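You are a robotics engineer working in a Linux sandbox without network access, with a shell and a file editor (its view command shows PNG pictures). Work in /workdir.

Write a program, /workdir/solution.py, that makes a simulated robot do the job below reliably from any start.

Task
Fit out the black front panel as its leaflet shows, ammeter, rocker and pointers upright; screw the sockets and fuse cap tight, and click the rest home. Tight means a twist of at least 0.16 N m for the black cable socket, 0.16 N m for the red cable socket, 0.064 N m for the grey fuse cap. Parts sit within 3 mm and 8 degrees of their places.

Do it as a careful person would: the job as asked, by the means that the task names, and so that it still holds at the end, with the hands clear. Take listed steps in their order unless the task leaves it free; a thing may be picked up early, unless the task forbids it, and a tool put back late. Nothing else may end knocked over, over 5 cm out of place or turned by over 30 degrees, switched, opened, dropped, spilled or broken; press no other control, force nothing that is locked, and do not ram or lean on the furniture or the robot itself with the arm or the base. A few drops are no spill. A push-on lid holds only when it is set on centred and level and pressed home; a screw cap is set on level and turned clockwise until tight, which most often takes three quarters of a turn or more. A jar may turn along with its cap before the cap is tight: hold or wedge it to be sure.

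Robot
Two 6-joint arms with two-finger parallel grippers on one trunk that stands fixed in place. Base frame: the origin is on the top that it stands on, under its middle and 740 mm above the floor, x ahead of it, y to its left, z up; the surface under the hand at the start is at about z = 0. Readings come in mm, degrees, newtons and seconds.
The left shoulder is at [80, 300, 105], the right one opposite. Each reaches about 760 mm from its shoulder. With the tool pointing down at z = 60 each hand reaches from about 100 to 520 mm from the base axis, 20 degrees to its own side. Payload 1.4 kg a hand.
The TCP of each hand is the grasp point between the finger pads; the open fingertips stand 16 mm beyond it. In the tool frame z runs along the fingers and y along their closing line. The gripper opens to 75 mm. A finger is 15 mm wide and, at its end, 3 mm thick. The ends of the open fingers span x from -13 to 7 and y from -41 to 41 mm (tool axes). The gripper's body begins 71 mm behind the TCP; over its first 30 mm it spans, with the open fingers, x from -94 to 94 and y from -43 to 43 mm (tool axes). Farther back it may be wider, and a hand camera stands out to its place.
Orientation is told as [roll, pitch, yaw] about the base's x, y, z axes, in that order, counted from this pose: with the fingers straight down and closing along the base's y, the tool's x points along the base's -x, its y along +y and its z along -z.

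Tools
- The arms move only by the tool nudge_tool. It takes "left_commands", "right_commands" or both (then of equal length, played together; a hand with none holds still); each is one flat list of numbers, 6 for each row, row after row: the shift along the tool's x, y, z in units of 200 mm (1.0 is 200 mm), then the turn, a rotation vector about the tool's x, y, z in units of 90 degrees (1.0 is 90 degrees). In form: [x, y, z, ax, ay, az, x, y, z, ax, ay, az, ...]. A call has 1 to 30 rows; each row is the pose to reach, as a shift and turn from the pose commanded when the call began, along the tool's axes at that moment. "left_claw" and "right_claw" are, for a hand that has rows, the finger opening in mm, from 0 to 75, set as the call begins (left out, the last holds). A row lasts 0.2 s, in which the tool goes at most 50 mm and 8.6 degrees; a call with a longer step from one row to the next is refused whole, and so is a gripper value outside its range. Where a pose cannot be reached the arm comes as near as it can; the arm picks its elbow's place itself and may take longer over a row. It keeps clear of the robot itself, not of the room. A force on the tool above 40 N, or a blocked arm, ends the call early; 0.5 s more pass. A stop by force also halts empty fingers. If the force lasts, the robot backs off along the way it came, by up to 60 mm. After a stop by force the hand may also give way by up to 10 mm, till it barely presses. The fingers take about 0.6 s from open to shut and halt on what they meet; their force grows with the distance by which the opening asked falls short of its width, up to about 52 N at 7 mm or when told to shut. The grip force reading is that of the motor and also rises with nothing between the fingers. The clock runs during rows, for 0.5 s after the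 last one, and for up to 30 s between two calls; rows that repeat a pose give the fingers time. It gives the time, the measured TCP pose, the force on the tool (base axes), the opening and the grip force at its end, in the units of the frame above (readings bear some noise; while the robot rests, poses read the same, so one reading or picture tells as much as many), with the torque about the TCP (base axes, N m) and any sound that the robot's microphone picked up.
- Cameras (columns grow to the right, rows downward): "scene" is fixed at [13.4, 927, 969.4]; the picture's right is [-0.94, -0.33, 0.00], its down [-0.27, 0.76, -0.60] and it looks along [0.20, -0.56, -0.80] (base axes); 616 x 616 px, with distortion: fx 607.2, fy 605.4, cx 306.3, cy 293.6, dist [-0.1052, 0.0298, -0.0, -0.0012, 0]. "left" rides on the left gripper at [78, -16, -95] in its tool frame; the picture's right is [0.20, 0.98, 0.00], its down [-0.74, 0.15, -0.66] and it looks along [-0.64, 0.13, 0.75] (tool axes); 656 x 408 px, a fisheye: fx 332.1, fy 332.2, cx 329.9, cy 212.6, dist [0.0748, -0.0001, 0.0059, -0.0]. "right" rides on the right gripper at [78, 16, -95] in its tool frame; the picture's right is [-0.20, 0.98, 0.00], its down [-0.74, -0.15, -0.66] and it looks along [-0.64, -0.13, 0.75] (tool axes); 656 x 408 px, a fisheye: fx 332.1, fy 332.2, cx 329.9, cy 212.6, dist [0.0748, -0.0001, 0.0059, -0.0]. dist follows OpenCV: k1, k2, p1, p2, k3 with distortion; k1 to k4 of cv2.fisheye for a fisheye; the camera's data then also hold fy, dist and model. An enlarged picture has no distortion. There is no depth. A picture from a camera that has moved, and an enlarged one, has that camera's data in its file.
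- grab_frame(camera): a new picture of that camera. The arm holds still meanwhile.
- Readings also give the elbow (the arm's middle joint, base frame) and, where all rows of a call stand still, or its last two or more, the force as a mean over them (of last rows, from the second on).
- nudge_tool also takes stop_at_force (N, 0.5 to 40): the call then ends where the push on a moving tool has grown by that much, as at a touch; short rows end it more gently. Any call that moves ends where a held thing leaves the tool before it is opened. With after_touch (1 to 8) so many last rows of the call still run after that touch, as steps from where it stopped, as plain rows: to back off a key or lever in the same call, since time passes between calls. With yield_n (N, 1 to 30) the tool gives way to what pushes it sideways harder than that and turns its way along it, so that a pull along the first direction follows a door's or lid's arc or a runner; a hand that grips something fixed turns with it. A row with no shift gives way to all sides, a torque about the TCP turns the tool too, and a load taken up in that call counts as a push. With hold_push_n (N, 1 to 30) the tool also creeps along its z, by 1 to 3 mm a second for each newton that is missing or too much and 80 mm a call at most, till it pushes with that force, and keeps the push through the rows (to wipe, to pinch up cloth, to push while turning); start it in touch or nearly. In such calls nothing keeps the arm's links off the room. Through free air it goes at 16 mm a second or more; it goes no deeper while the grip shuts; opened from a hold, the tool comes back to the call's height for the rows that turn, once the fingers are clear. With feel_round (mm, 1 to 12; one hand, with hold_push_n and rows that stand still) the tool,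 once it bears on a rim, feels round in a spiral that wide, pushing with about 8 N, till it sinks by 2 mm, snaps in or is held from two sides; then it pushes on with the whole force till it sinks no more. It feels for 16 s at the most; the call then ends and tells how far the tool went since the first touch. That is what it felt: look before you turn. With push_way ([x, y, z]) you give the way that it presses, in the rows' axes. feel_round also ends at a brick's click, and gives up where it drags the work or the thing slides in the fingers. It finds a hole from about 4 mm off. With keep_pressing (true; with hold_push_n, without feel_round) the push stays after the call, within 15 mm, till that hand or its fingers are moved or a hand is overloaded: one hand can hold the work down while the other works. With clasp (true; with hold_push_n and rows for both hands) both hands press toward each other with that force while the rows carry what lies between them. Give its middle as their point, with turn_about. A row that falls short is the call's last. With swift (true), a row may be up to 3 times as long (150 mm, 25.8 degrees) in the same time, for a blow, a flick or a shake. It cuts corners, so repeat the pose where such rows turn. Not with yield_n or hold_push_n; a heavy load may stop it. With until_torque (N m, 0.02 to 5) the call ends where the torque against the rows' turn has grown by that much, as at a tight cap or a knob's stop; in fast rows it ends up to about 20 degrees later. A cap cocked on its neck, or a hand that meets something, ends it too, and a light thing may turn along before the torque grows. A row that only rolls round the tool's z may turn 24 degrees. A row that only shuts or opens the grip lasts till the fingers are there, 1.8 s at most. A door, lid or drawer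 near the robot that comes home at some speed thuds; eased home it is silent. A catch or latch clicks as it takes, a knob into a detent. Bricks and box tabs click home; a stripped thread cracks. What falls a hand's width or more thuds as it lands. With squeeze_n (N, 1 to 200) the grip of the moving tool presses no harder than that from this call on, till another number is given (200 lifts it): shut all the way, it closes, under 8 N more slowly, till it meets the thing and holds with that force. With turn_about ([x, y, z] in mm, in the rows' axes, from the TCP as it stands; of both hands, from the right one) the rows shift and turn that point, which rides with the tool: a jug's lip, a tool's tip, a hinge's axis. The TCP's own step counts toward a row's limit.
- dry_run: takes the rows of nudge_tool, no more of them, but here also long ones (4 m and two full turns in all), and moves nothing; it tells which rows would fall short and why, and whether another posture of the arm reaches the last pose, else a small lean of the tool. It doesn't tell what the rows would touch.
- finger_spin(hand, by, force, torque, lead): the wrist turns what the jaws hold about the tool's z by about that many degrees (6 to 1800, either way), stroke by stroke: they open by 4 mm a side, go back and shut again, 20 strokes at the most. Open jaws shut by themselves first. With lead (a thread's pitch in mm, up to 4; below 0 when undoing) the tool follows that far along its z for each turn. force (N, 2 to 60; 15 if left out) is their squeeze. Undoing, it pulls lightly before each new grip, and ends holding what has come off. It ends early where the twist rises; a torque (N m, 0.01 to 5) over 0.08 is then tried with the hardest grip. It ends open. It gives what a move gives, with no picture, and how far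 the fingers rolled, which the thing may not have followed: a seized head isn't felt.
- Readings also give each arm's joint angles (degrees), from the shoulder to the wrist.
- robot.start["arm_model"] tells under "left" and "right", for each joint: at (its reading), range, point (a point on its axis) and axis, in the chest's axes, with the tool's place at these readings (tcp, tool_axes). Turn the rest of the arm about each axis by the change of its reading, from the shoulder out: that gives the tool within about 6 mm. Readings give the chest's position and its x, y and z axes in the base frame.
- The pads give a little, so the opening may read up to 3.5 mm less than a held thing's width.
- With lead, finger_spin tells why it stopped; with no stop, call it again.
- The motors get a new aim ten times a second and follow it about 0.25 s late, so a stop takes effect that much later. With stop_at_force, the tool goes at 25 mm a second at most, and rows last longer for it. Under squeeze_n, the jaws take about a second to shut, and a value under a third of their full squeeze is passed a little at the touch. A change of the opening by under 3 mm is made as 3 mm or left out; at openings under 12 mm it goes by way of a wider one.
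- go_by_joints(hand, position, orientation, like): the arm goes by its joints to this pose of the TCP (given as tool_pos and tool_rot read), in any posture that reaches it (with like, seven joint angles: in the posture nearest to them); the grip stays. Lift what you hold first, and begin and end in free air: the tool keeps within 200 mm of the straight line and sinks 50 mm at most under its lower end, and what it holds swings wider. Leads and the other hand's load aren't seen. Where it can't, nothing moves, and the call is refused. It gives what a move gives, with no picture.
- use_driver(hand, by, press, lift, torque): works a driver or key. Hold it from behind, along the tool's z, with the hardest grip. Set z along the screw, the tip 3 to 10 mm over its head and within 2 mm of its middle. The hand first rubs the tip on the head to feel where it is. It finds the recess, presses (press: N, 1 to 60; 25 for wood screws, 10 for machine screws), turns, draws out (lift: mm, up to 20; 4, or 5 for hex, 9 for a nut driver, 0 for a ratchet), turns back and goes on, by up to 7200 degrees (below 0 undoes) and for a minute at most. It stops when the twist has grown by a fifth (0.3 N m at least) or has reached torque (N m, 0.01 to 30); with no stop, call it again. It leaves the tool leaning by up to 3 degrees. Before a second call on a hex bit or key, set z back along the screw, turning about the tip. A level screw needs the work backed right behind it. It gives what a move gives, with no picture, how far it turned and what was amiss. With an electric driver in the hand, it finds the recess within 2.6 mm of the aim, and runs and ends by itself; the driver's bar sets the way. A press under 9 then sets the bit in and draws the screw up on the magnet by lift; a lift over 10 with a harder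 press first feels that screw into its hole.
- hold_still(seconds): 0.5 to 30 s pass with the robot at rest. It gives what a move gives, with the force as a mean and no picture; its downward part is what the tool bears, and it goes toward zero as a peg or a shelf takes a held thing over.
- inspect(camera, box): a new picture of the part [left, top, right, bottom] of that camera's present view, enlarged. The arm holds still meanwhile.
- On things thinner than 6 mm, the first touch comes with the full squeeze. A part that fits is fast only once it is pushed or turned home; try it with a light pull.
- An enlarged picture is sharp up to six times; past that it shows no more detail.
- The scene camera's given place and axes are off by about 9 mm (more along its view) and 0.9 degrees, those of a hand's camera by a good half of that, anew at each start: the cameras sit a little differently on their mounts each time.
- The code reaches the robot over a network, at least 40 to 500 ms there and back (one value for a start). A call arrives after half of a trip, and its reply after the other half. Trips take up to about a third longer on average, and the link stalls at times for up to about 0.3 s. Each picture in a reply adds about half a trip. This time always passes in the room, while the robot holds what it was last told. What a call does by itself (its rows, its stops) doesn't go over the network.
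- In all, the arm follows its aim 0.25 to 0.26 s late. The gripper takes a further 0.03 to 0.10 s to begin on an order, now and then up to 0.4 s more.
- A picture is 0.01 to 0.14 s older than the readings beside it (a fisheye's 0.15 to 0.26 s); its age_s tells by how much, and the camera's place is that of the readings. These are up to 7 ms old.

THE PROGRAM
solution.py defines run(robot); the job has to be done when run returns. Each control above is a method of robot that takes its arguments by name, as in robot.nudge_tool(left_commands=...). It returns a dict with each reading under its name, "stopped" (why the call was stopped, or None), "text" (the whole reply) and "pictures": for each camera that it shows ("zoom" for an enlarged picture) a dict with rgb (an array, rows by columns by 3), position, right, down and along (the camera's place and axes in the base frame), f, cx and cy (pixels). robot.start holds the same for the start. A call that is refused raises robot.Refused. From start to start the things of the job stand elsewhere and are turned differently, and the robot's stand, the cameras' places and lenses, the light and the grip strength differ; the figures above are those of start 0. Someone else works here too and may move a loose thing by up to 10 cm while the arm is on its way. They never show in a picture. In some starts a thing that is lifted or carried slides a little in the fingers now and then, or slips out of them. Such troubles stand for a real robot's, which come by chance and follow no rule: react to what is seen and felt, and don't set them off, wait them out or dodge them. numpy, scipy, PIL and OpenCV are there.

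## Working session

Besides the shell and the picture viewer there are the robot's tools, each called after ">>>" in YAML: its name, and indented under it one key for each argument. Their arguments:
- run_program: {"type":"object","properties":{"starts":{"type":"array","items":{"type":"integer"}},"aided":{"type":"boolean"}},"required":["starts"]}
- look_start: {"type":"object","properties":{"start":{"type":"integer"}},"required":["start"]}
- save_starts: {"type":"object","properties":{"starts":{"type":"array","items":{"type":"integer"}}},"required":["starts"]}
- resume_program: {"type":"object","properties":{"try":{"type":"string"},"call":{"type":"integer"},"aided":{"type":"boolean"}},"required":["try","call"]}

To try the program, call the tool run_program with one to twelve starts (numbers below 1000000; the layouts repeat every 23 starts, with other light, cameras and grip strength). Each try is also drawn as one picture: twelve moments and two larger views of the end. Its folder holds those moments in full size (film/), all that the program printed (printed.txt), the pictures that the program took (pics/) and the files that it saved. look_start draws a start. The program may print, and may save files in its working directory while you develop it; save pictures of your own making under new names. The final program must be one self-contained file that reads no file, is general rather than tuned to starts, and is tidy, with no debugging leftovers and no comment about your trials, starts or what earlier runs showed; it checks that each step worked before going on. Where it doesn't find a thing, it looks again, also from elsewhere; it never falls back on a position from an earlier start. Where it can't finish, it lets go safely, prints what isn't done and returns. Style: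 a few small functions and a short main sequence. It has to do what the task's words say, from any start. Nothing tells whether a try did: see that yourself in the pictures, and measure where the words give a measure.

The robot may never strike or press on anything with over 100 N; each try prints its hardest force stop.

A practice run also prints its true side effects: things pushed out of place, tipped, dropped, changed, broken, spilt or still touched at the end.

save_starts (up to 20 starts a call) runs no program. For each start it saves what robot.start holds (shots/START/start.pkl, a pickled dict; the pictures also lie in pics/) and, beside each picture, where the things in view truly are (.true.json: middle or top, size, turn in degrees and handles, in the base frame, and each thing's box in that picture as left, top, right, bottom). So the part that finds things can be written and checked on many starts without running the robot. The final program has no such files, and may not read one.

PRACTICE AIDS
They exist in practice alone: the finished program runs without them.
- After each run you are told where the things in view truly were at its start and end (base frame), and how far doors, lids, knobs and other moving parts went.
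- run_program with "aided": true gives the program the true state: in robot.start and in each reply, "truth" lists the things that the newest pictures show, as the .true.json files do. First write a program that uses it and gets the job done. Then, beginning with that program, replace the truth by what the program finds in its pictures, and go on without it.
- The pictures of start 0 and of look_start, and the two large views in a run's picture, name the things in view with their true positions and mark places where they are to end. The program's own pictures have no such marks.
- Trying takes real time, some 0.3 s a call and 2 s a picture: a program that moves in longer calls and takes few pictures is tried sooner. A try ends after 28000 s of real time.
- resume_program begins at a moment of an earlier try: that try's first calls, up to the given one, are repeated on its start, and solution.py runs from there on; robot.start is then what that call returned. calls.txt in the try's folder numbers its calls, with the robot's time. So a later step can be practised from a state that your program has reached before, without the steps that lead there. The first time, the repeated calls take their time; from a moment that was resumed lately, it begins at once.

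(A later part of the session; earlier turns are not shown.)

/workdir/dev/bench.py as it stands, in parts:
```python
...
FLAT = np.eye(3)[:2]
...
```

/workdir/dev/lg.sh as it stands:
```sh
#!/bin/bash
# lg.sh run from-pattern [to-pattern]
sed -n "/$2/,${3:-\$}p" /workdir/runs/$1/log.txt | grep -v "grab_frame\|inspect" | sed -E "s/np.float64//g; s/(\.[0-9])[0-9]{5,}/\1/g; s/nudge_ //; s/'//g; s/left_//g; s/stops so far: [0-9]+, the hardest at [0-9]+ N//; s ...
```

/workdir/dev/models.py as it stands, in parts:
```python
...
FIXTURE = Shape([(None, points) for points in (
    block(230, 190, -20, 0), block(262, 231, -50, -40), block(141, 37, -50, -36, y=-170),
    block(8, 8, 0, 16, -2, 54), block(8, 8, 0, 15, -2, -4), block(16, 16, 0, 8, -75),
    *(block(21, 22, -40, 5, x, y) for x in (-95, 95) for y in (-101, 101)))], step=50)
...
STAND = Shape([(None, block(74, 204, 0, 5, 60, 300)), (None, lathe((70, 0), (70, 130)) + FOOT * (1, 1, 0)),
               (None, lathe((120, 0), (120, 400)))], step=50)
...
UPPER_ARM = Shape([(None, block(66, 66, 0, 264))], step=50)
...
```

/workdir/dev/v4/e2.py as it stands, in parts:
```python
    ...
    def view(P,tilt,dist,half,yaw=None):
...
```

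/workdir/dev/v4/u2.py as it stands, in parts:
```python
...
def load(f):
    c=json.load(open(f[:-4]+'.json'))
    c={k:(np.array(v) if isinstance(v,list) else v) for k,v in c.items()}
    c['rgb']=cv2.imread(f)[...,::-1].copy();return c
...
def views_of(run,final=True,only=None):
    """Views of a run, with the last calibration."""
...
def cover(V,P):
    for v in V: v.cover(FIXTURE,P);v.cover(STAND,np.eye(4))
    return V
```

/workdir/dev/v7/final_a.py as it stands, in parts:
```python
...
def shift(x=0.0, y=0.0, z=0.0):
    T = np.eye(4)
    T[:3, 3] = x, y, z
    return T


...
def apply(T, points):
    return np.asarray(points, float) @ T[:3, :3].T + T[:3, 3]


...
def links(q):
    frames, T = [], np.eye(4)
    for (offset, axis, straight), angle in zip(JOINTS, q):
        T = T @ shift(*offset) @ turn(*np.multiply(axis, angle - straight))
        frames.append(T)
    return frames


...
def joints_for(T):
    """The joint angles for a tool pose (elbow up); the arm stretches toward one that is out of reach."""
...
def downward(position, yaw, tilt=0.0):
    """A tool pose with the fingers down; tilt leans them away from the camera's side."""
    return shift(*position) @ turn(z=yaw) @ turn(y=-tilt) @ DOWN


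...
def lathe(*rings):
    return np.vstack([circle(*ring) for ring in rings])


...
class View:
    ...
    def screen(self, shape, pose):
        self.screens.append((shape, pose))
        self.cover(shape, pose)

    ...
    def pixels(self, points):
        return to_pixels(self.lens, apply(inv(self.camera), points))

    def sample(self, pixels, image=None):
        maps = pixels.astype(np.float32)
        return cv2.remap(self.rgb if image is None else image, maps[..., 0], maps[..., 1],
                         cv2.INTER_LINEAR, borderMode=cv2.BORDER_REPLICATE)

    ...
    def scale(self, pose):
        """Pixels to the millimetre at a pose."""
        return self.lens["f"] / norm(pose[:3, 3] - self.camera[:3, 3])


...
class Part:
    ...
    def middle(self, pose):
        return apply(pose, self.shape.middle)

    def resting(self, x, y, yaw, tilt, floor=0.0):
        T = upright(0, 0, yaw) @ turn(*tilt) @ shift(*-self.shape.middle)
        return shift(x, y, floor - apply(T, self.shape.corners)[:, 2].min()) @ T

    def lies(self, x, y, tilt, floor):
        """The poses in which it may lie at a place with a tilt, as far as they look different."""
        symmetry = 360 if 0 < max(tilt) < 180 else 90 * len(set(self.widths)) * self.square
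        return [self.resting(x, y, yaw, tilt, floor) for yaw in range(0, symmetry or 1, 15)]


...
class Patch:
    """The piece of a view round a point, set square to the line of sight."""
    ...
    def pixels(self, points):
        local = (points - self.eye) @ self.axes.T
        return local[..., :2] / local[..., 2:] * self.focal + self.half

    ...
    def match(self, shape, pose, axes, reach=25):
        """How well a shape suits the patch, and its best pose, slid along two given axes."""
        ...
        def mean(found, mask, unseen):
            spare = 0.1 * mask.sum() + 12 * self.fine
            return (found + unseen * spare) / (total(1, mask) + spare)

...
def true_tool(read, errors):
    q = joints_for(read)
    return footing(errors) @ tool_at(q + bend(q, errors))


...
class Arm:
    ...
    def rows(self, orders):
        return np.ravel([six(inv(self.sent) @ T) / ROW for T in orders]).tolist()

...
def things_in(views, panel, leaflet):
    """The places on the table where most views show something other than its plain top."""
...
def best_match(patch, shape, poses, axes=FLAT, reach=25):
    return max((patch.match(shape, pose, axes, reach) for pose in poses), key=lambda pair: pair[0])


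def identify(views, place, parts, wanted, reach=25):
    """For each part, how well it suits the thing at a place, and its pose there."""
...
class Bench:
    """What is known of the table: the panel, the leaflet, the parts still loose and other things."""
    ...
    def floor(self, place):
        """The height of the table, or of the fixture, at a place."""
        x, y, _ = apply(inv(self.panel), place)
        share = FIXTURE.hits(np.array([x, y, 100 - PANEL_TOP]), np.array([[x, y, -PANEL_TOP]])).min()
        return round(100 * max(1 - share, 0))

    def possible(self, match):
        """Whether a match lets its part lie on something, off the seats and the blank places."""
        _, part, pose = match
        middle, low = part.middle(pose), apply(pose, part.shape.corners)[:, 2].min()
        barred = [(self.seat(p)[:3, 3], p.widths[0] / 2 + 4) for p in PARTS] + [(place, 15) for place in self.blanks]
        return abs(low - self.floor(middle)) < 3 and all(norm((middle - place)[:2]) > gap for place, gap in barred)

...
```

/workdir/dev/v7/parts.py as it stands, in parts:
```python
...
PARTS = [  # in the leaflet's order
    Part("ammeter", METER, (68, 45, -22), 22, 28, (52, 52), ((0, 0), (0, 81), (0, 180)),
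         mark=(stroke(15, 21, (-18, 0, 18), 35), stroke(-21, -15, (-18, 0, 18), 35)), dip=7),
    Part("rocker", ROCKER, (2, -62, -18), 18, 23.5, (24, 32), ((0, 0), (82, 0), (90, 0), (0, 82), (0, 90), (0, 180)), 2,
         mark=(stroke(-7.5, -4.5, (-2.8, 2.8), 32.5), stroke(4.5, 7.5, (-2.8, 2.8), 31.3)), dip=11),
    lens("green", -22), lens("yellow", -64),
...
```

```bash
cd /workdir; ls runs | tail -30; cat dev/ls.sh; grep -n "guess fuse \|measure fuse \|=====\|MISHAP" runs/031_start240/log.txt | cut -c1-220 | head -70
```

```text
029_start22
029_start3
029_start4
029_start6
029_start7
029_start8
030_start230
030_start231
030_start232
030_start233
030_start234
030_start235
030_start236
030_start237
030_start238
030_start239
030_start240
030_start248
031_start231
031_start235
031_start240
031_start241
031_start242
031_start243
031_start244
031_start245
031_start246
031_start247
031_start249
031_start250
#!/bin/bash
# condensed log: run from [to]
W=600 /workdir/dev/lg.sh "$@" | python3 -c "
import sys,re
n='';out=[]
for l in sys.stdin:
    l=l.strip()
    if l.startswith('#'):
        n=l.split()[0];m=re.search(r' w [\d.]+ [\d.]+ (.+)',l)
        if m: out.append(n+'!'+re.sub(r'; the commanded pose is now the measured one|\(left hand\)|stopped in ','',m.group(1))[:${X:-110}])
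        elif 'dry_run' in l and 'every row' not in l: out.append('dry!')
        continue
    if l.startswith(('guess','plan direct','local','above','dipped','dragged','righted','grasp off')) and not ${A:-0}: continue
    l=re.sub(r'(\d\.\d)\d(?=[ \]])',r'\1',l) if '[' in l and not l.startswith(('measure','in hand','seen','at')) else l
    if l.startswith('measure'): l=re.sub(r'[()\[\]]','',l.split('[',1)[1])[:${M:-32}]
    if l.startswith('at '): l=re.sub(r'(\d+)\.\d+(?=[ \]].*low)',r'\1',l).replace('tilt','t').replace('yaw','y')
    if l.startswith('====='): out.append('\n'+n+' '+l)
    else: out.append(l.replace('[ ','[').replace(' ]',']'))
print(' | '.join(out))"
52:[  149] guess fuse cap 0.32 [142.09 444.17   9.7 ] 1.0 0.0
54:[  149] guess fuse 0.2 [538.37 134.77  19.  ] 1.0 0.0
55:[  149] ===== ammeter
85:[  242] guess fuse cap 0.32 [141.22 444.36   9.7 ] 1.0 0.0
87:[  242] guess fuse 0.2 [537.31 134.94  19.  ] 1.0 0.0
138:[  344] ===== rocker
215:[  509] ===== green lens
303:[  684] ===== yellow lens
318:[  717] MISHAP the hand is held up
405:[  878] ===== black socket
513:[ 1069] ===== red socket
637:[ 1281] ===== fuse
640:[ 1288] measure fuse [('fuse', 0.12), ('fuse cap', 0.05), ('fuse', 0.04)]
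641:[ 1288] guess fuse 0.15 [412.03 115.61  19.  ] 1.0 0.0
645:[ 1297] measure fuse []
667:[ 1349] guess fuse cap 0.33 [142.13 444.13   9.7 ] 1.0 0.0
668:[ 1349] guess fuse 0.29 [416.27 114.01   5.  ] 0.0 0.0
671:[ 1358] measure fuse [('fuse', 0.2), ('fuse', 0.08)]
672:[ 1358] guess fuse 0.28 [511.2 537.6   5. ] 0.0 90.0
675:[ 1364] measure fuse [('fuse', 0.19), ('fuse', 0.05), ('fuse cap', 0.04)]
676:[ 1364] guess fuse 0.26 [337.09 187.52   5.  ] 0.0 0.0
679:[ 1370] measure fuse [('fuse', 0.28), ('fuse', 0.11)]
680:[ 1370] guess fuse 0.26 [366.23 187.82   5.  ] 0.0 0.0
710:[ 1455] guess fuse cap 0.39 [142.07 442.8    9.7 ] 1.0 0.0
711:[ 1455] guess fuse 0.27 [510.36 535.85   5.  ] 0.0 90.0
714:[ 1463] measure fuse [('fuse', 0.18), ('fuse', 0.08), ('fuse cap', 0.05)]
715:[ 1463] guess fuse 0.25 [295.08 141.61   5.  ] 0.0 -105.0
719:[ 1474] measure fuse []
720:[ 1474] guess fuse 0.24 [383.36 187.     5.  ] 0.0 0.0
723:[ 1478] measure fuse [('fuse', 0.27), ('fuse', 0.15)]
724:[ 1478] guess fuse 0.24 [332.41 187.87   5.  ] 0.0 0.0
754:[ 1558] guess fuse cap 0.32 [142.24 443.68   9.7 ] 1.0 0.0
755:[ 1558] guess fuse 0.31 [409.94 114.3    5.  ] 0.0 0.0
758:[ 1565] measure fuse [('fuse', 0.19), ('fuse', 0.07)]
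759:[ 1565] guess fuse 0.28 [509.98 535.07   5.  ] 0.0 90.0
762:[ 1573] measure fuse [('fuse', 0.19), ('fuse', 0.13), ('fuse cap', 0.06)]
763:[ 1573] guess fuse 0.27 [555.47 135.19   5.  ] 0.0 0.0
766:[ 1580] measure fuse [('fuse', 0.18), ('fuse', 0.16), ('fuse cap', 0.07)]
767:[ 1580] guess fuse 0.25 [332.4  114.74   5.  ] 0.0 0.0
768:[ 1580] MISHAP it is not to be found
771:[ 1581] ===== fuse cap
775:[ 1588] measure fuse cap [('fuse cap', 0.34), ('fuse cap', 0.26), ('red knob', 0.05)]
812:[ 1663] measure fuse cap [('fuse cap', 0.47), ('fuse cap', 0.37)]
847:[ 1724] MISHAP it did not go in
865:[ 1752] MISHAP it did not go in
884:[ 1783] MISHAP it did not go in
1012:[ 1951] ===== red knob
1063:[ 2019] ===== blue knob
1102:[ 2085] MISHAP it did not go in
1122:[ 2119] MISHAP it did not go in
1140:[ 2150] MISHAP it did not go in
1159:[ 2184] MISHAP it did not go in
```

```bash
cd /workdir; cat tmp/q7.py; cat tmp/q6.py; cat dev/u2.py | head -80
```

```text
import sys; A=sys.argv[1:]; sys.argv=['x']
exec(open('/workdir/dev/u2.py').read())
run=A[0];tgt=np.array(eval(A[1]),float)
recs=pickle.load(open(f'runs/{run}/recs.pkl','rb'))
sf=sorted(glob.glob(f'runs/{run}/state*.pkl'))[0];n=int(sf[-7:-4]);st=pickle.load(open(sf,'rb'))
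P=st['panel'];E=st['errors']
middle=downward((350,300,60),0);stand=shift(*(true_tool(middle,E)-middle)[:2,3]);tgt=apply(stand,tgt)
ns=[r['n'] for r in recs if r['n']<=n][-9:]
V=views_of(run,final=False,only=ns);ims=[]
for v in V:
    rec=[x for x in recs if x['n']==v.n][0]
    v.cover(STAND,stand); v.screen(FIXTURE,P); v.cover(UPPER_ARM,stand@links(joints_for(rec['read']))[1])
    u=v.pixels(tgt[None])[0]
    if 0<u[0]<656 and 0<u[1]<408:
        M=np.array([[4,0,200-4*u[0]],[0,4,200-4*u[1]]])
        im=cv2.warpAffine((v.lens['rgb']*(0.7+0.3*v.clear[...,None])).astype(np.uint8),M,(400,400),flags=cv2.INTER_CUBIC)
        cv2.putText(im,str(v.n),(5,20),0,.6,(255,0,0),2);cv2.circle(im,(200,200),3,(255,0,255));ims.append(im)
th=things_in(V,P,st['leaflet']);print('panel frame',apply(inv(P),tgt));print([p for p in th if norm(p[:2]-tgt[:2])<50])
for s,p,T in identify(V,np.r_[tgt[:2],12],PARTS,None): print(p.name,round(s,2),p.middle(T))
save('tmp/o.png',tile(ims,3))
import sys; A=sys.argv[1:]; sys.argv=['x']
exec(open('/workdir/dev/u2.py').read())
def note(*a): pass
class FA: pass
for d in sorted(sum((glob.glob(f'runs/{a}') for a in A),[])):
    run=d.split('/')[1]
    if not glob.glob(d+'/recs.pkl') or not glob.glob(d+'/state*.pkl'): continue
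    recs=pickle.load(open(f'runs/{run}/recs.pkl','rb'))
    sf=sorted(glob.glob(f'runs/{run}/state*.pkl'))[0];n=int(sf[-7:-4]);st=pickle.load(open(sf,'rb'))
    P=st['panel'];E=st['errors']
    middle=downward((350,300,60),0);stand=shift(*(true_tool(middle,E)-middle)[:2,3])
    ns=[r['n'] for r in recs if r['n']<=n][-9:]
    V=views_of(run,final=False,only=ns)
    for v in V:
        rec=[x for x in recs if x['n']==v.n][0]
        v.cover(STAND,stand); v.screen(FIXTURE,P); v.cover(UPPER_ARM,stand@links(joints_for(rec['read']))[1])
    b=Bench(FA(),P);b.leaflet=st['leaflet'];b.things=things_in(V,P,b.leaflet)
    ours=[p for p in b.things if apply(inv(P),p)[1]>-385]
    b.guesses=list(filter(b.possible,[m for p in ours for m in identify(V,p,b.loose,None)]));b.assign()
    lay=LAY[int(run.split('start')[1])%23];out=[]
    for k,p in enumerate(PARTS):
        if NAMES[p.name] not in lay:
            if p not in b.places or k not in st['places'] or norm(p.middle(b.places[p])-p.middle(st['places'][k]))>10: out.append(p.name+'?')
            continue
        t=lay[NAMES[p.name]];t=np.array(t['centre'] if isinstance(t,dict) else t)[:2]+stand[:2,3]
        new=norm(p.middle(b.places[p])[:2]-t) if p in b.places else 999
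        old=norm(p.middle(st['places'][k])[:2]-t) if k in st['places'] else 999
        if max(new,old)>20: out.append(f'{p.name} old {old:.0f} new {new:.0f} at {t.round()}')
    # measure views hidden by the mask
    hid=[]
    for r in recs:
        if 'dist' in r['lens']: continue
        eye=r['camera'][:3,3];z=r['camera'][:3,2];tgt=eye+z*(-(eye[2]-12)/z[2])
        U=inv(stand@links(joints_for(r['read']))[1])
        if z[2]<0 and UPPER_ARM.hits(apply(U,eye),apply(U,tgt[None]),8).min()<1: hid.append(r['n'])
    print(run,out,'masked close views',hid,flush=True)
import pickle,json,glob,sys,time
for f in ('geo','kin','vis','models'): exec(open(f'/workdir/dev/{f}.py').read())
np.set_printoptions(precision=2,suppress=True,linewidth=170)
def campose(c):
    T=np.eye(4);T[:3,:3]=Rotation.from_matrix(np.array([c['right'],c['down'],c['along']]).T).as_matrix();T[:3,3]=c['position'];return T
def toolpose(r):
    T=shift(*r['left_tool_pos']);T[:3,:3]=Rotation.from_euler('xyz',r['left_tool_rot'],degrees=True).as_matrix()@np.diag([-1.,1,-1]);return T
def load(f):
    c=json.load(open(f[:-4]+'.json'))
    c={k:(np.array(v) if isinstance(v,list) else v) for k,v in c.items()}
    c['rgb']=cv2.imread(f)[...,::-1].copy();return c
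def save(f,im): cv2.imwrite(f,np.ascontiguousarray(im[...,::-1]))
def draw(view,items,s=2,box=None,im=None):
    im=view.lens['rgb'] if im is None else im;o=np.zeros(2)
    if box is not None: im=im[max(box[1],0):box[3],max(box[0],0):box[2]];o=np.maximum(box[:2],0)
    im=cv2.resize(im,None,fx=s,fy=s,interpolation=cv2.INTER_CUBIC)
    for sh,T in items:
        for u in view.edges(sh,T)[1]: cv2.circle(im,tuple(np.round(((u-o+.5)*s-.5)*16).astype(int)),12,(255,0,255),-1,cv2.LINE_AA,4)
    return im
def tile(ims,cols):
    H=max(i.shape[0] for i in ims);W=max(i.shape[1] for i in ims);o=[]
    for i in ims:
        c=np.zeros((H,W,3),np.uint8);c[:i.shape[0],:i.shape[1]]=i;o.append(c)
    while len(o)%cols:o.append(o[0]*0)
    return np.vstack([np.hstack(o[k:k+cols]) for k in range(0,len(o),cols)])

from scipy.spatial import cKDTree
def fit_params(build,x0,sig,reaches=(2,1,.6,.4,.3),step=.02,verbose=True):
    """build(x)-> list of (view,shape,pose)"""
    x0=np.array(x0,float);x=x0.copy();sig=np.array(sig,float)
    for reach in reaches:
        data=[]
        for v,sh,T in build(x):
            m=match_edges(v,sh,T,reach);p,n,aim,w,spread=m
            u=v.pixels(apply(T,p));data.append((u+n*(aim-(u*n).sum(1))[:,None],n,w,spread))
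        def res(x):
            o=[]
            for (v,sh,T),(m,n,w,spread) in zip(build(x),data):
                _,u,a,_=v.edges(sh,T)
                f=lambda n:np.c_[n[:,0]**2-n[:,1]**2,2*n[:,0]*n[:,1]]*15
                _,i=cKDTree(np.c_[u,f(a)]).query(np.c_[m,f(n)]);o.append(((m-u[i])*a[i]).sum(1)*np.sign((a[i]*n).sum(1))/spread)
            return np.concatenate(o)
        w=np.concatenate([d[2] for d in data]);e=res(x)
        J=np.array([np.clip((res(x+step*d)-e)/step,-60,60) for d in np.eye(len(x))]).T;dx=np.zeros(len(x));Pm=np.diag(3/sig**2)
        for _ in range(8):
            t=w/(1+(e+J@dx)**2);dx=-np.linalg.solve((J.T*t)@J+Pm,(J.T*t)@e+Pm@(x-x0))
        x+=dx
    if verbose: print('support',np.mean(w*(abs(e+J@dx)<2)).round(2),'sd',np.sqrt(np.diag(inv((J.T*t)@J+Pm))))
    return x
for f in ('parts','match','arm','panel','bench','plan'): exec(open(f'/workdir/dev/{f}.py').read())
def note(*a): print(*a)
def views_of(run,final=True,only=None):
    """Views of a run, with the last calibration."""
    recs=pickle.load(open(f'/workdir/runs/{run}/recs.pkl','rb'))
    files=[f for f in sorted(glob.glob(f'/workdir/runs/{run}/pics/*.png'),key=lambda f:int(f.split('/')[-1].split('_')[0])) if not f.split('/')[-1].startswith('000')]
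    files=files[:len(recs)]
    V=[];E=np.r_[recs[-1]['errors'],-2,0,0][:19]
    for r,f in zip(recs,files):
        if only is not None and r['n'] not in only: continue
        lens=dict(r['lens'],rgb=cv2.imread(f)[...,::-1].copy())
        cam,pose=r['camera'],r['pose']
        if final:
            M=inv(pose)@cam@inv(motion(r['errors'][10:16]));pose=true_tool(r['read'],E);cam=pose@M@motion(E[10:16])
        v=View(lens,cam,[(FINGERS[s],pose@shift(y=s*r['width']/2)) for s in FINGERS]);v.tag=r['tag'];v.n=r['n'];v.pose=pose;v.file=f;v.width=r['width'];V.append(v)
    return V
def rect(v,P,z,xr,yr,s=2):
    xs=np.arange(xr[1],xr[0],-1/s);ys=np.arange(yr[1],yr[0],-1/s)
    c=apply(P,np.stack(np.meshgrid(xs,ys,[z],indexing='ij'),-1).reshape(-1,3))
    u=v.pixels(c).reshape(len(xs),-1,2).astype(np.float32)
    im=cv2.remap(v.lens['rgb'],u[...,0],u[...,1],cv2.INTER_CUBIC)
    for x in range(-1000,1000,50):
        i=int((xr[1]-x)*s);j=int((yr[1]-x)*s)
        if 0<=i<im.shape[0]: im[i,::4]=(255,0,255);cv2.putText(im,str(x),(0,i),0,.35,(255,255,0))
        if 0<=j<im.shape[1]: im[::4,j]=(255,0,255);cv2.putText(im,str(x),(j,10),0,.35,(255,255,0))
    return im
NAMES=dict(zip([p.name for p in PARTS],['ammeter','mains rocker','green lamp lens','yellow lamp lens','black cable socket','red cable socket','panel fuse','grey fuse cap','red pointer knob','blue pointer knob']))
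LAY=pickle.load(open('/workdir/tmp/layouts.pkl','rb'))
def cover(V,P):
    for v in V: v.cover(FIXTURE,P);v.cover(STAND,np.eye(4))
    return V
```

```bash
cd /workdir; python3 tmp/q7.py 031_start240 "(235,288,19)"; sed -n 40,56p runs/031_start240/log.txt | cut -c1-150
```

```text
panel frame [-141.   -11.1  -31. ]
[array([232., 288.,  12.])]
ammeter 0.1 [268.3  293.19  17.3 ]
rocker 0.11 [252.34 287.78  16.52]
rocker 0.18 [254.24 287.38  11.71]
yellow lens 0.14 [245.54 290.78   7.84]
black socket 0.17 [252.33 283.82  16.3 ]
red socket 0.1 [253.87 287.46  16.3 ]
fuse 0.19 [230.92 294.54  19.  ]
fuse cap 0.24 [245.1 285.2   9.7]
red knob 0.19 [251.22 283.95  10.6 ]
[  114] #31 nudge_ 11 {'left_claw': 0} t 62.9 [153.8, 454.9, 163.3] F [1.2, 1.1, 0.9] Tz 0.01 w 0.0 38.4 
[  118] #32 grab_frame
[  123] #33 nudge_ 22 {'left_claw': 0} t 68.2 [166.3, 280.6, 153.0] F [1.0, 1.3, 1.0] Tz -0.01 w 0.0 38.7 
[  128] #34 grab_frame
[  131] leaflet [150.  48. -50.   0.   0.  -0.]
[  149] guess red knob 0.62 [155.1 514.8  10.6] 1.0 114.07
[  149] guess blue knob 0.62 [211.27 177.76  10.6 ] 1.0 -173.78
[  149] guess black socket 0.59 [353.87 495.53  16.3 ] 1.0 0.0
[  149] guess rocker 0.54 [462.35  92.28  11.71] 0.14 -60.0
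[  149] guess red socket 0.48 [87.59 89.   16.3 ] 1.0 0.0
[  149] guess green lens 0.44 [585.09  86.12   7.84] -0.09 15.0
[  149] guess ammeter 0.42 [434.39 460.13  17.3 ] 1.0 -135.0
[  149] guess fuse cap 0.32 [142.09 444.17   9.7 ] 1.0 0.0
[  149] guess yellow lens 0.27 [371.05 176.2    7.84] -0.09 150.0
[  149] guess fuse 0.2 [538.37 134.77  19.  ] 1.0 0.0
[  149] ===== ammeter
[  161] #35 nudge_ 16 {'left_claw': 75} t 83.0 [434.4, 438.7, 136.5] F [0.0, -0.7, 0.5] Tz 0.0 w 75.1 0.1 
```

View /workdir/tmp/o.png

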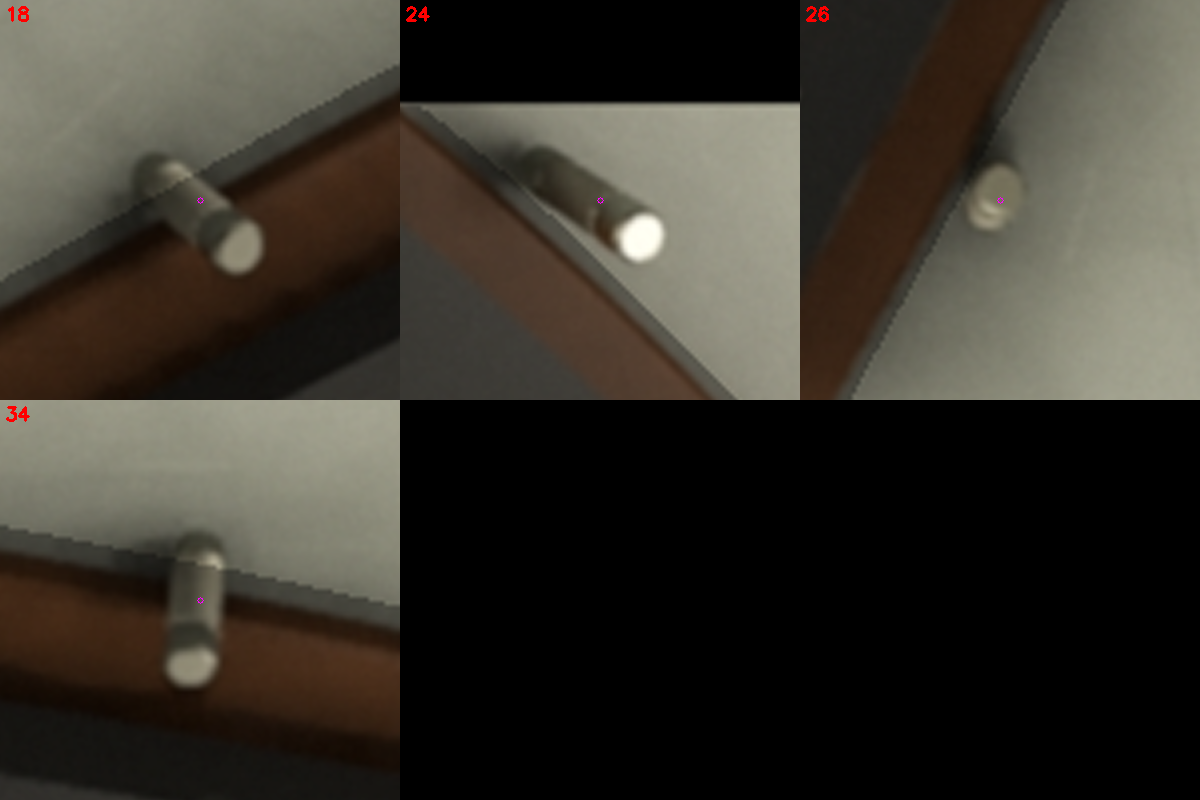

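```bash
cd /workdir; cat > tmp/q12.py <<'E'
import sys; A=sys.argv[1:]; sys.argv=['x']
exec(open('/workdir/dev/u2.py').read())
for sf in sorted(glob.glob('runs/031_start240/state*.pkl')):
    st=pickle.load(open(sf,'rb'))
    print(sf,[(round(float(a),2),PARTS[i].middle(T).round()) for a,i,T in sorted(st['guesses'],key=lambda g:-g[0]) if i==6][:8])
E
python3 tmp/q12.py
```

```text
runs/031_start240/state034.pkl [(0.2, array([538., 135.,  19.])), (0.15, array([414., 116.,  19.])), (0.14, array([525., 138.,  19.])), (0.13, array([297., 132.,  19.])), (0.12, array([366., 167.,  19.])), (0.11, array([144., 443.,  19.])), (0.1, array([476., 820.,  19.])), (0.1, array([426., 736.,  19.]))]
runs/031_start240/state085.pkl [(0.2, array([537., 135.,  19.])), (0.16, array([528., 137.,  19.])), (0.15, array([412., 116.,  19.])), (0.13, array([297., 140.,  19.])), (0.12, array([367., 166.,  19.])), (0.11, array([143., 444.,  19.])), (0.11, array([481., 831.,  19.])), (0.1, array([475., 862.,  19.]))]
runs/031_start240/state134.pkl [(0.2, array([537., 135.,  19.])), (0.16, array([528., 137.,  19.])), (0.15, array([412., 116.,  19.])), (0.13, array([297., 140.,  19.])), (0.12, array([367., 166.,  19.])), (0.11, array([143., 444.,  19.])), (0.11, array([481., 831.,  19.])), (0.1, array([475., 862.,  19.]))]
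runs/031_start240/state193.pkl [(0.2, array([537., 135.,  19.])), (0.16, array([528., 137.,  19.])), (0.15, array([412., 116.,  19.])), (0.13, array([297., 140.,  19.])), (0.12, array([367., 166.,  19.])), (0.11, array([143., 444.,  19.])), (0.11, array([481., 831.,  19.])), (0.1, array([475., 862.,  19.]))]
runs/031_start240/state260.pkl [(0.2, array([537., 135.,  19.])), (0.16, array([528., 137.,  19.])), (0.15, array([412., 116.,  19.])), (0.13, array([297., 140.,  19.])), (0.12, array([367., 166.,  19.])), (0.11, array([143., 444.,  19.])), (0.11, array([481., 831.,  19.])), (0.1, array([475., 862.,  19.]))]
runs/031_start240/state343.pkl [(0.2, array([537., 135.,  19.])), (0.16, array([528., 137.,  19.])), (0.15, array([412., 116.,  19.])), (0.13, array([297., 140.,  19.])), (0.12, array([367., 166.,  19.])), (0.11, array([143., 444.,  19.])), (0.11, array([481., 831.,  19.])), (0.1, array([475., 862.,  19.]))]
runs/031_start240/state434.pkl [(0.2, array([537., 135.,  19.])), (0.16, array([528., 137.,  19.])), (0.15, array([412., 116.,  19.])), (0.13, array([297., 140.,  19.])), (0.12, array([367., 166.,  19.])), (0.11, array([143., 444.,  19.])), (0.11, array([481., 831.,  19.])), (0.1, array([475., 862.,  19.]))]
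runs/031_start240/state529.pkl [(0.25, array([332., 115.,   5.])), (0.24, array([295., 134.,   5.])), (0.24, array([209., 633.,   5.])), (0.23, array([383., 188.,   5.])), (0.23, array([527., -78.,   5.])), (0.23, array([330., 188.,   5.])), (0.23, array([511., 442.,   5.])), (0.2, array([239., 308.,   5.]))]
runs/031_start240/state686.pkl [(0.25, array([332., 115.,   5.])), (0.24, array([295., 134.,   5.])), (0.24, array([209., 633.,   5.])), (0.23, array([383., 188.,   5.])), (0.23, array([527., -78.,   5.])), (0.23, array([330., 188.,   5.])), (0.23, array([511., 442.,   5.])), (0.2, array([239., 308.,   5.]))]
runs/031_start240/state718.pkl [(0.25, array([332., 115.,   5.])), (0.24, array([295., 134.,   5.])), (0.24, array([209., 633.,   5.])), (0.23, array([383., 188.,   5.])), (0.23, array([527., -78.,   5.])), (0.23, array([330., 188.,   5.])), (0.23, array([511., 442.,   5.])), (0.2, array([239., 308.,   5.]))]
```

```bash
cd /workdir; cat > tmp/q13.py <<'E'
import sys; A=sys.argv[1:]; sys.argv=['x']
exec(open('/workdir/dev/u2.py').read())
def note(*a): pass
class FA: pass
def survey_of(run):
    recs=pickle.load(open(f'runs/{run}/recs.pkl','rb'))
    sf=sorted(glob.glob(f'runs/{run}/state*.pkl'))[0];n=int(sf[-7:-4]);st=pickle.load(open(sf,'rb'))
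    P=st['panel'];E=st['errors']
    middle=downward((350,300,60),0);stand=shift(*(true_tool(middle,E)-middle)[:2,3])
    ns=[r['n'] for r in recs if r['n']<=n][-9:]
    V=views_of(run,final=False,only=ns)
    for v in V:
        rec=[x for x in recs if x['n']==v.n][0]
        v.cover(STAND,stand); v.screen(FIXTURE,P); v.cover(UPPER_ARM,stand@links(joints_for(rec['read']))[1])
    b=Bench(FA(),P);b.leaflet=st['leaflet'];b.things=things_in(V,P,b.leaflet)
    return b,V,stand,st
if __name__=='__main__' and A:
    b,V,stand,st=survey_of(A[0]);tgt=apply(stand,np.array(eval(A[1]),float));part=PARTS[6]
    print(tgt)
    for place in b.things:
        if norm(place[:2]-tgt[:2])<40:
            print('thing',place)
            for m in identify(V,place,[part],None): print(m[0],part.middle(m[2]),b.possible(m),b.floor(part.middle(m[2])))
            for v in V:
                rings=v.pixels(place+lathe((12,0),(40,0)))[None]
                w=v.scale(shift(*place))*(v.sample(rings,v.clear).mean()-0.3)
                if w>0:
                    s,T=best_match(Patch(v,place,72),part.shape,part.lies(*place[:2],(0,0),0))
                    s2,T2=Patch(v,place,72).match(part.shape,part.resting(*tgt[:2],0,(0,0)),FLAT,6)
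                    print(v.n,round(w,2),round(s,2),part.middle(T),round(s2,2),part.middle(T2))
E
python3 tmp/q13.py 031_start240 "(235,288,19)"
```

```text
[230.61 293.03  19.  ]
thing [232. 288.  12.]
0.16643051186559993 [240.71 288.6   19.  ] False 10
18 0.13 0.16 [231.51 292.74  19.  ] 0.17 [231.76 292.79  19.  ]
24 0.41 0.17 [232.35 290.89  19.  ] 0.18 [232.42 291.36  19.  ]
26 0.55 0.23 [240.71 288.6   19.  ] 0.22 [230.91 294.54  19.  ]
34 0.02 0.19 [230.78 292.83  19.  ] 0.2 [231.86 293.3   19.  ]
```

```bash
cd /workdir; cat > tmp/q14.py <<'E'
import sys; B_=sys.argv[1:]; sys.argv=['x']
exec(open('/workdir/tmp/q13.py').read())
OUT={}
for d in sorted(sum((glob.glob(f'runs/{a}') for a in B_[1:]),[])):
    run=d.split('/')[1]
    if not glob.glob(d+'/recs.pkl') or not glob.glob(d+'/state*.pkl'): continue
    b,V,stand,st=survey_of(run);lay=LAY[int(run.split('start')[1])%23];rows=[]
    ours=[p for p in b.things if apply(inv(b.panel),p)[1]>-385]
    for place in ours:
        def worth(view):
            rings = view.pixels(place + lathe((12, 0), (40, 0)))[None]
            return view.scale(shift(*place)) * (view.sample(rings, view.clear).mean() - 0.3)
        patches=[Patch(v,place,72) for v in sorted(V,key=worth)[:-5:-1] if worth(v)>0]
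        for part in (PARTS[6],PARTS[7]):
            t=lay.get(NAMES[part.name])
            t=np.array(t['centre'] if isinstance(t,dict) else t)[:2]+stand[:2,3] if t is not None else part.middle(st['places'][PARTS.index(part)])[:2]
            for r,tilt in enumerate(part.rests):
                for k,first in enumerate(patches[:3]):
                    s,T=best_match(first,part.shape,part.lies(*place[:2],tilt,0),reach=25)
                    sc=[s if p is first else p.match(part.shape,T,FLAT,6)[0] for p in patches]
                    rows.append(dict(part=part.name,rest=r,seed=k,sc=sc,ok=b.possible((0,part,T)),d=norm(part.middle(T)[:2]-t),at=part.middle(T)))
    OUT[run]=rows;print(run,len(ours),flush=True)
pickle.dump(OUT,open(B_[0],'wb'))
E
ls -d runs/02[7-9]_* runs/031_* | wc -l; ls -d runs/02[6-9]_* | tr '\n' ' '
(OMP_NUM_THREADS=1 python3 tmp/q14.py tmp/q14a.pkl '028_*' '029_*' > tmp/a.txt 2>&1 &) ; OMP_NUM_THREADS=1 timeout 560 python3 tmp/q14.py tmp/q14b.pkl '027_*' '031_*' > tmp/b.txt 2>&1; tail -3 tmp/a.txt tmp/b.txt
```

```text
44
runs/026_start0 runs/026_start1 runs/026_start10 runs/026_start11 runs/026_start12 runs/026_start13 runs/026_start19 runs/026_start2 runs/026_start20 runs/026_start21 runs/026_start4 runs/026_start8 runs/027_start0 runs/027_start1 runs/027_start10 runs/027_start14 runs/027_start15 runs/027_start16 runs/027_start17 runs/027_start3 runs/027_start5 runs/027_start6 runs/027_start7 runs/027_start9 runs/028_start0 runs/028_start1 runs/028_start14 runs/028_start15 runs/028_start5 runs/028_start6 runs/028_start7 runs/028_start9 runs/029_start0 runs/029_start1 runs/029_start11 runs/029_start13 runs/029_start18 runs/029_start2 runs/029_start22 runs/029_start3 runs/029_start4 runs/029_start6 runs/029_start7 runs/029_start8 tail: option used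 in invalid context -- 3
```

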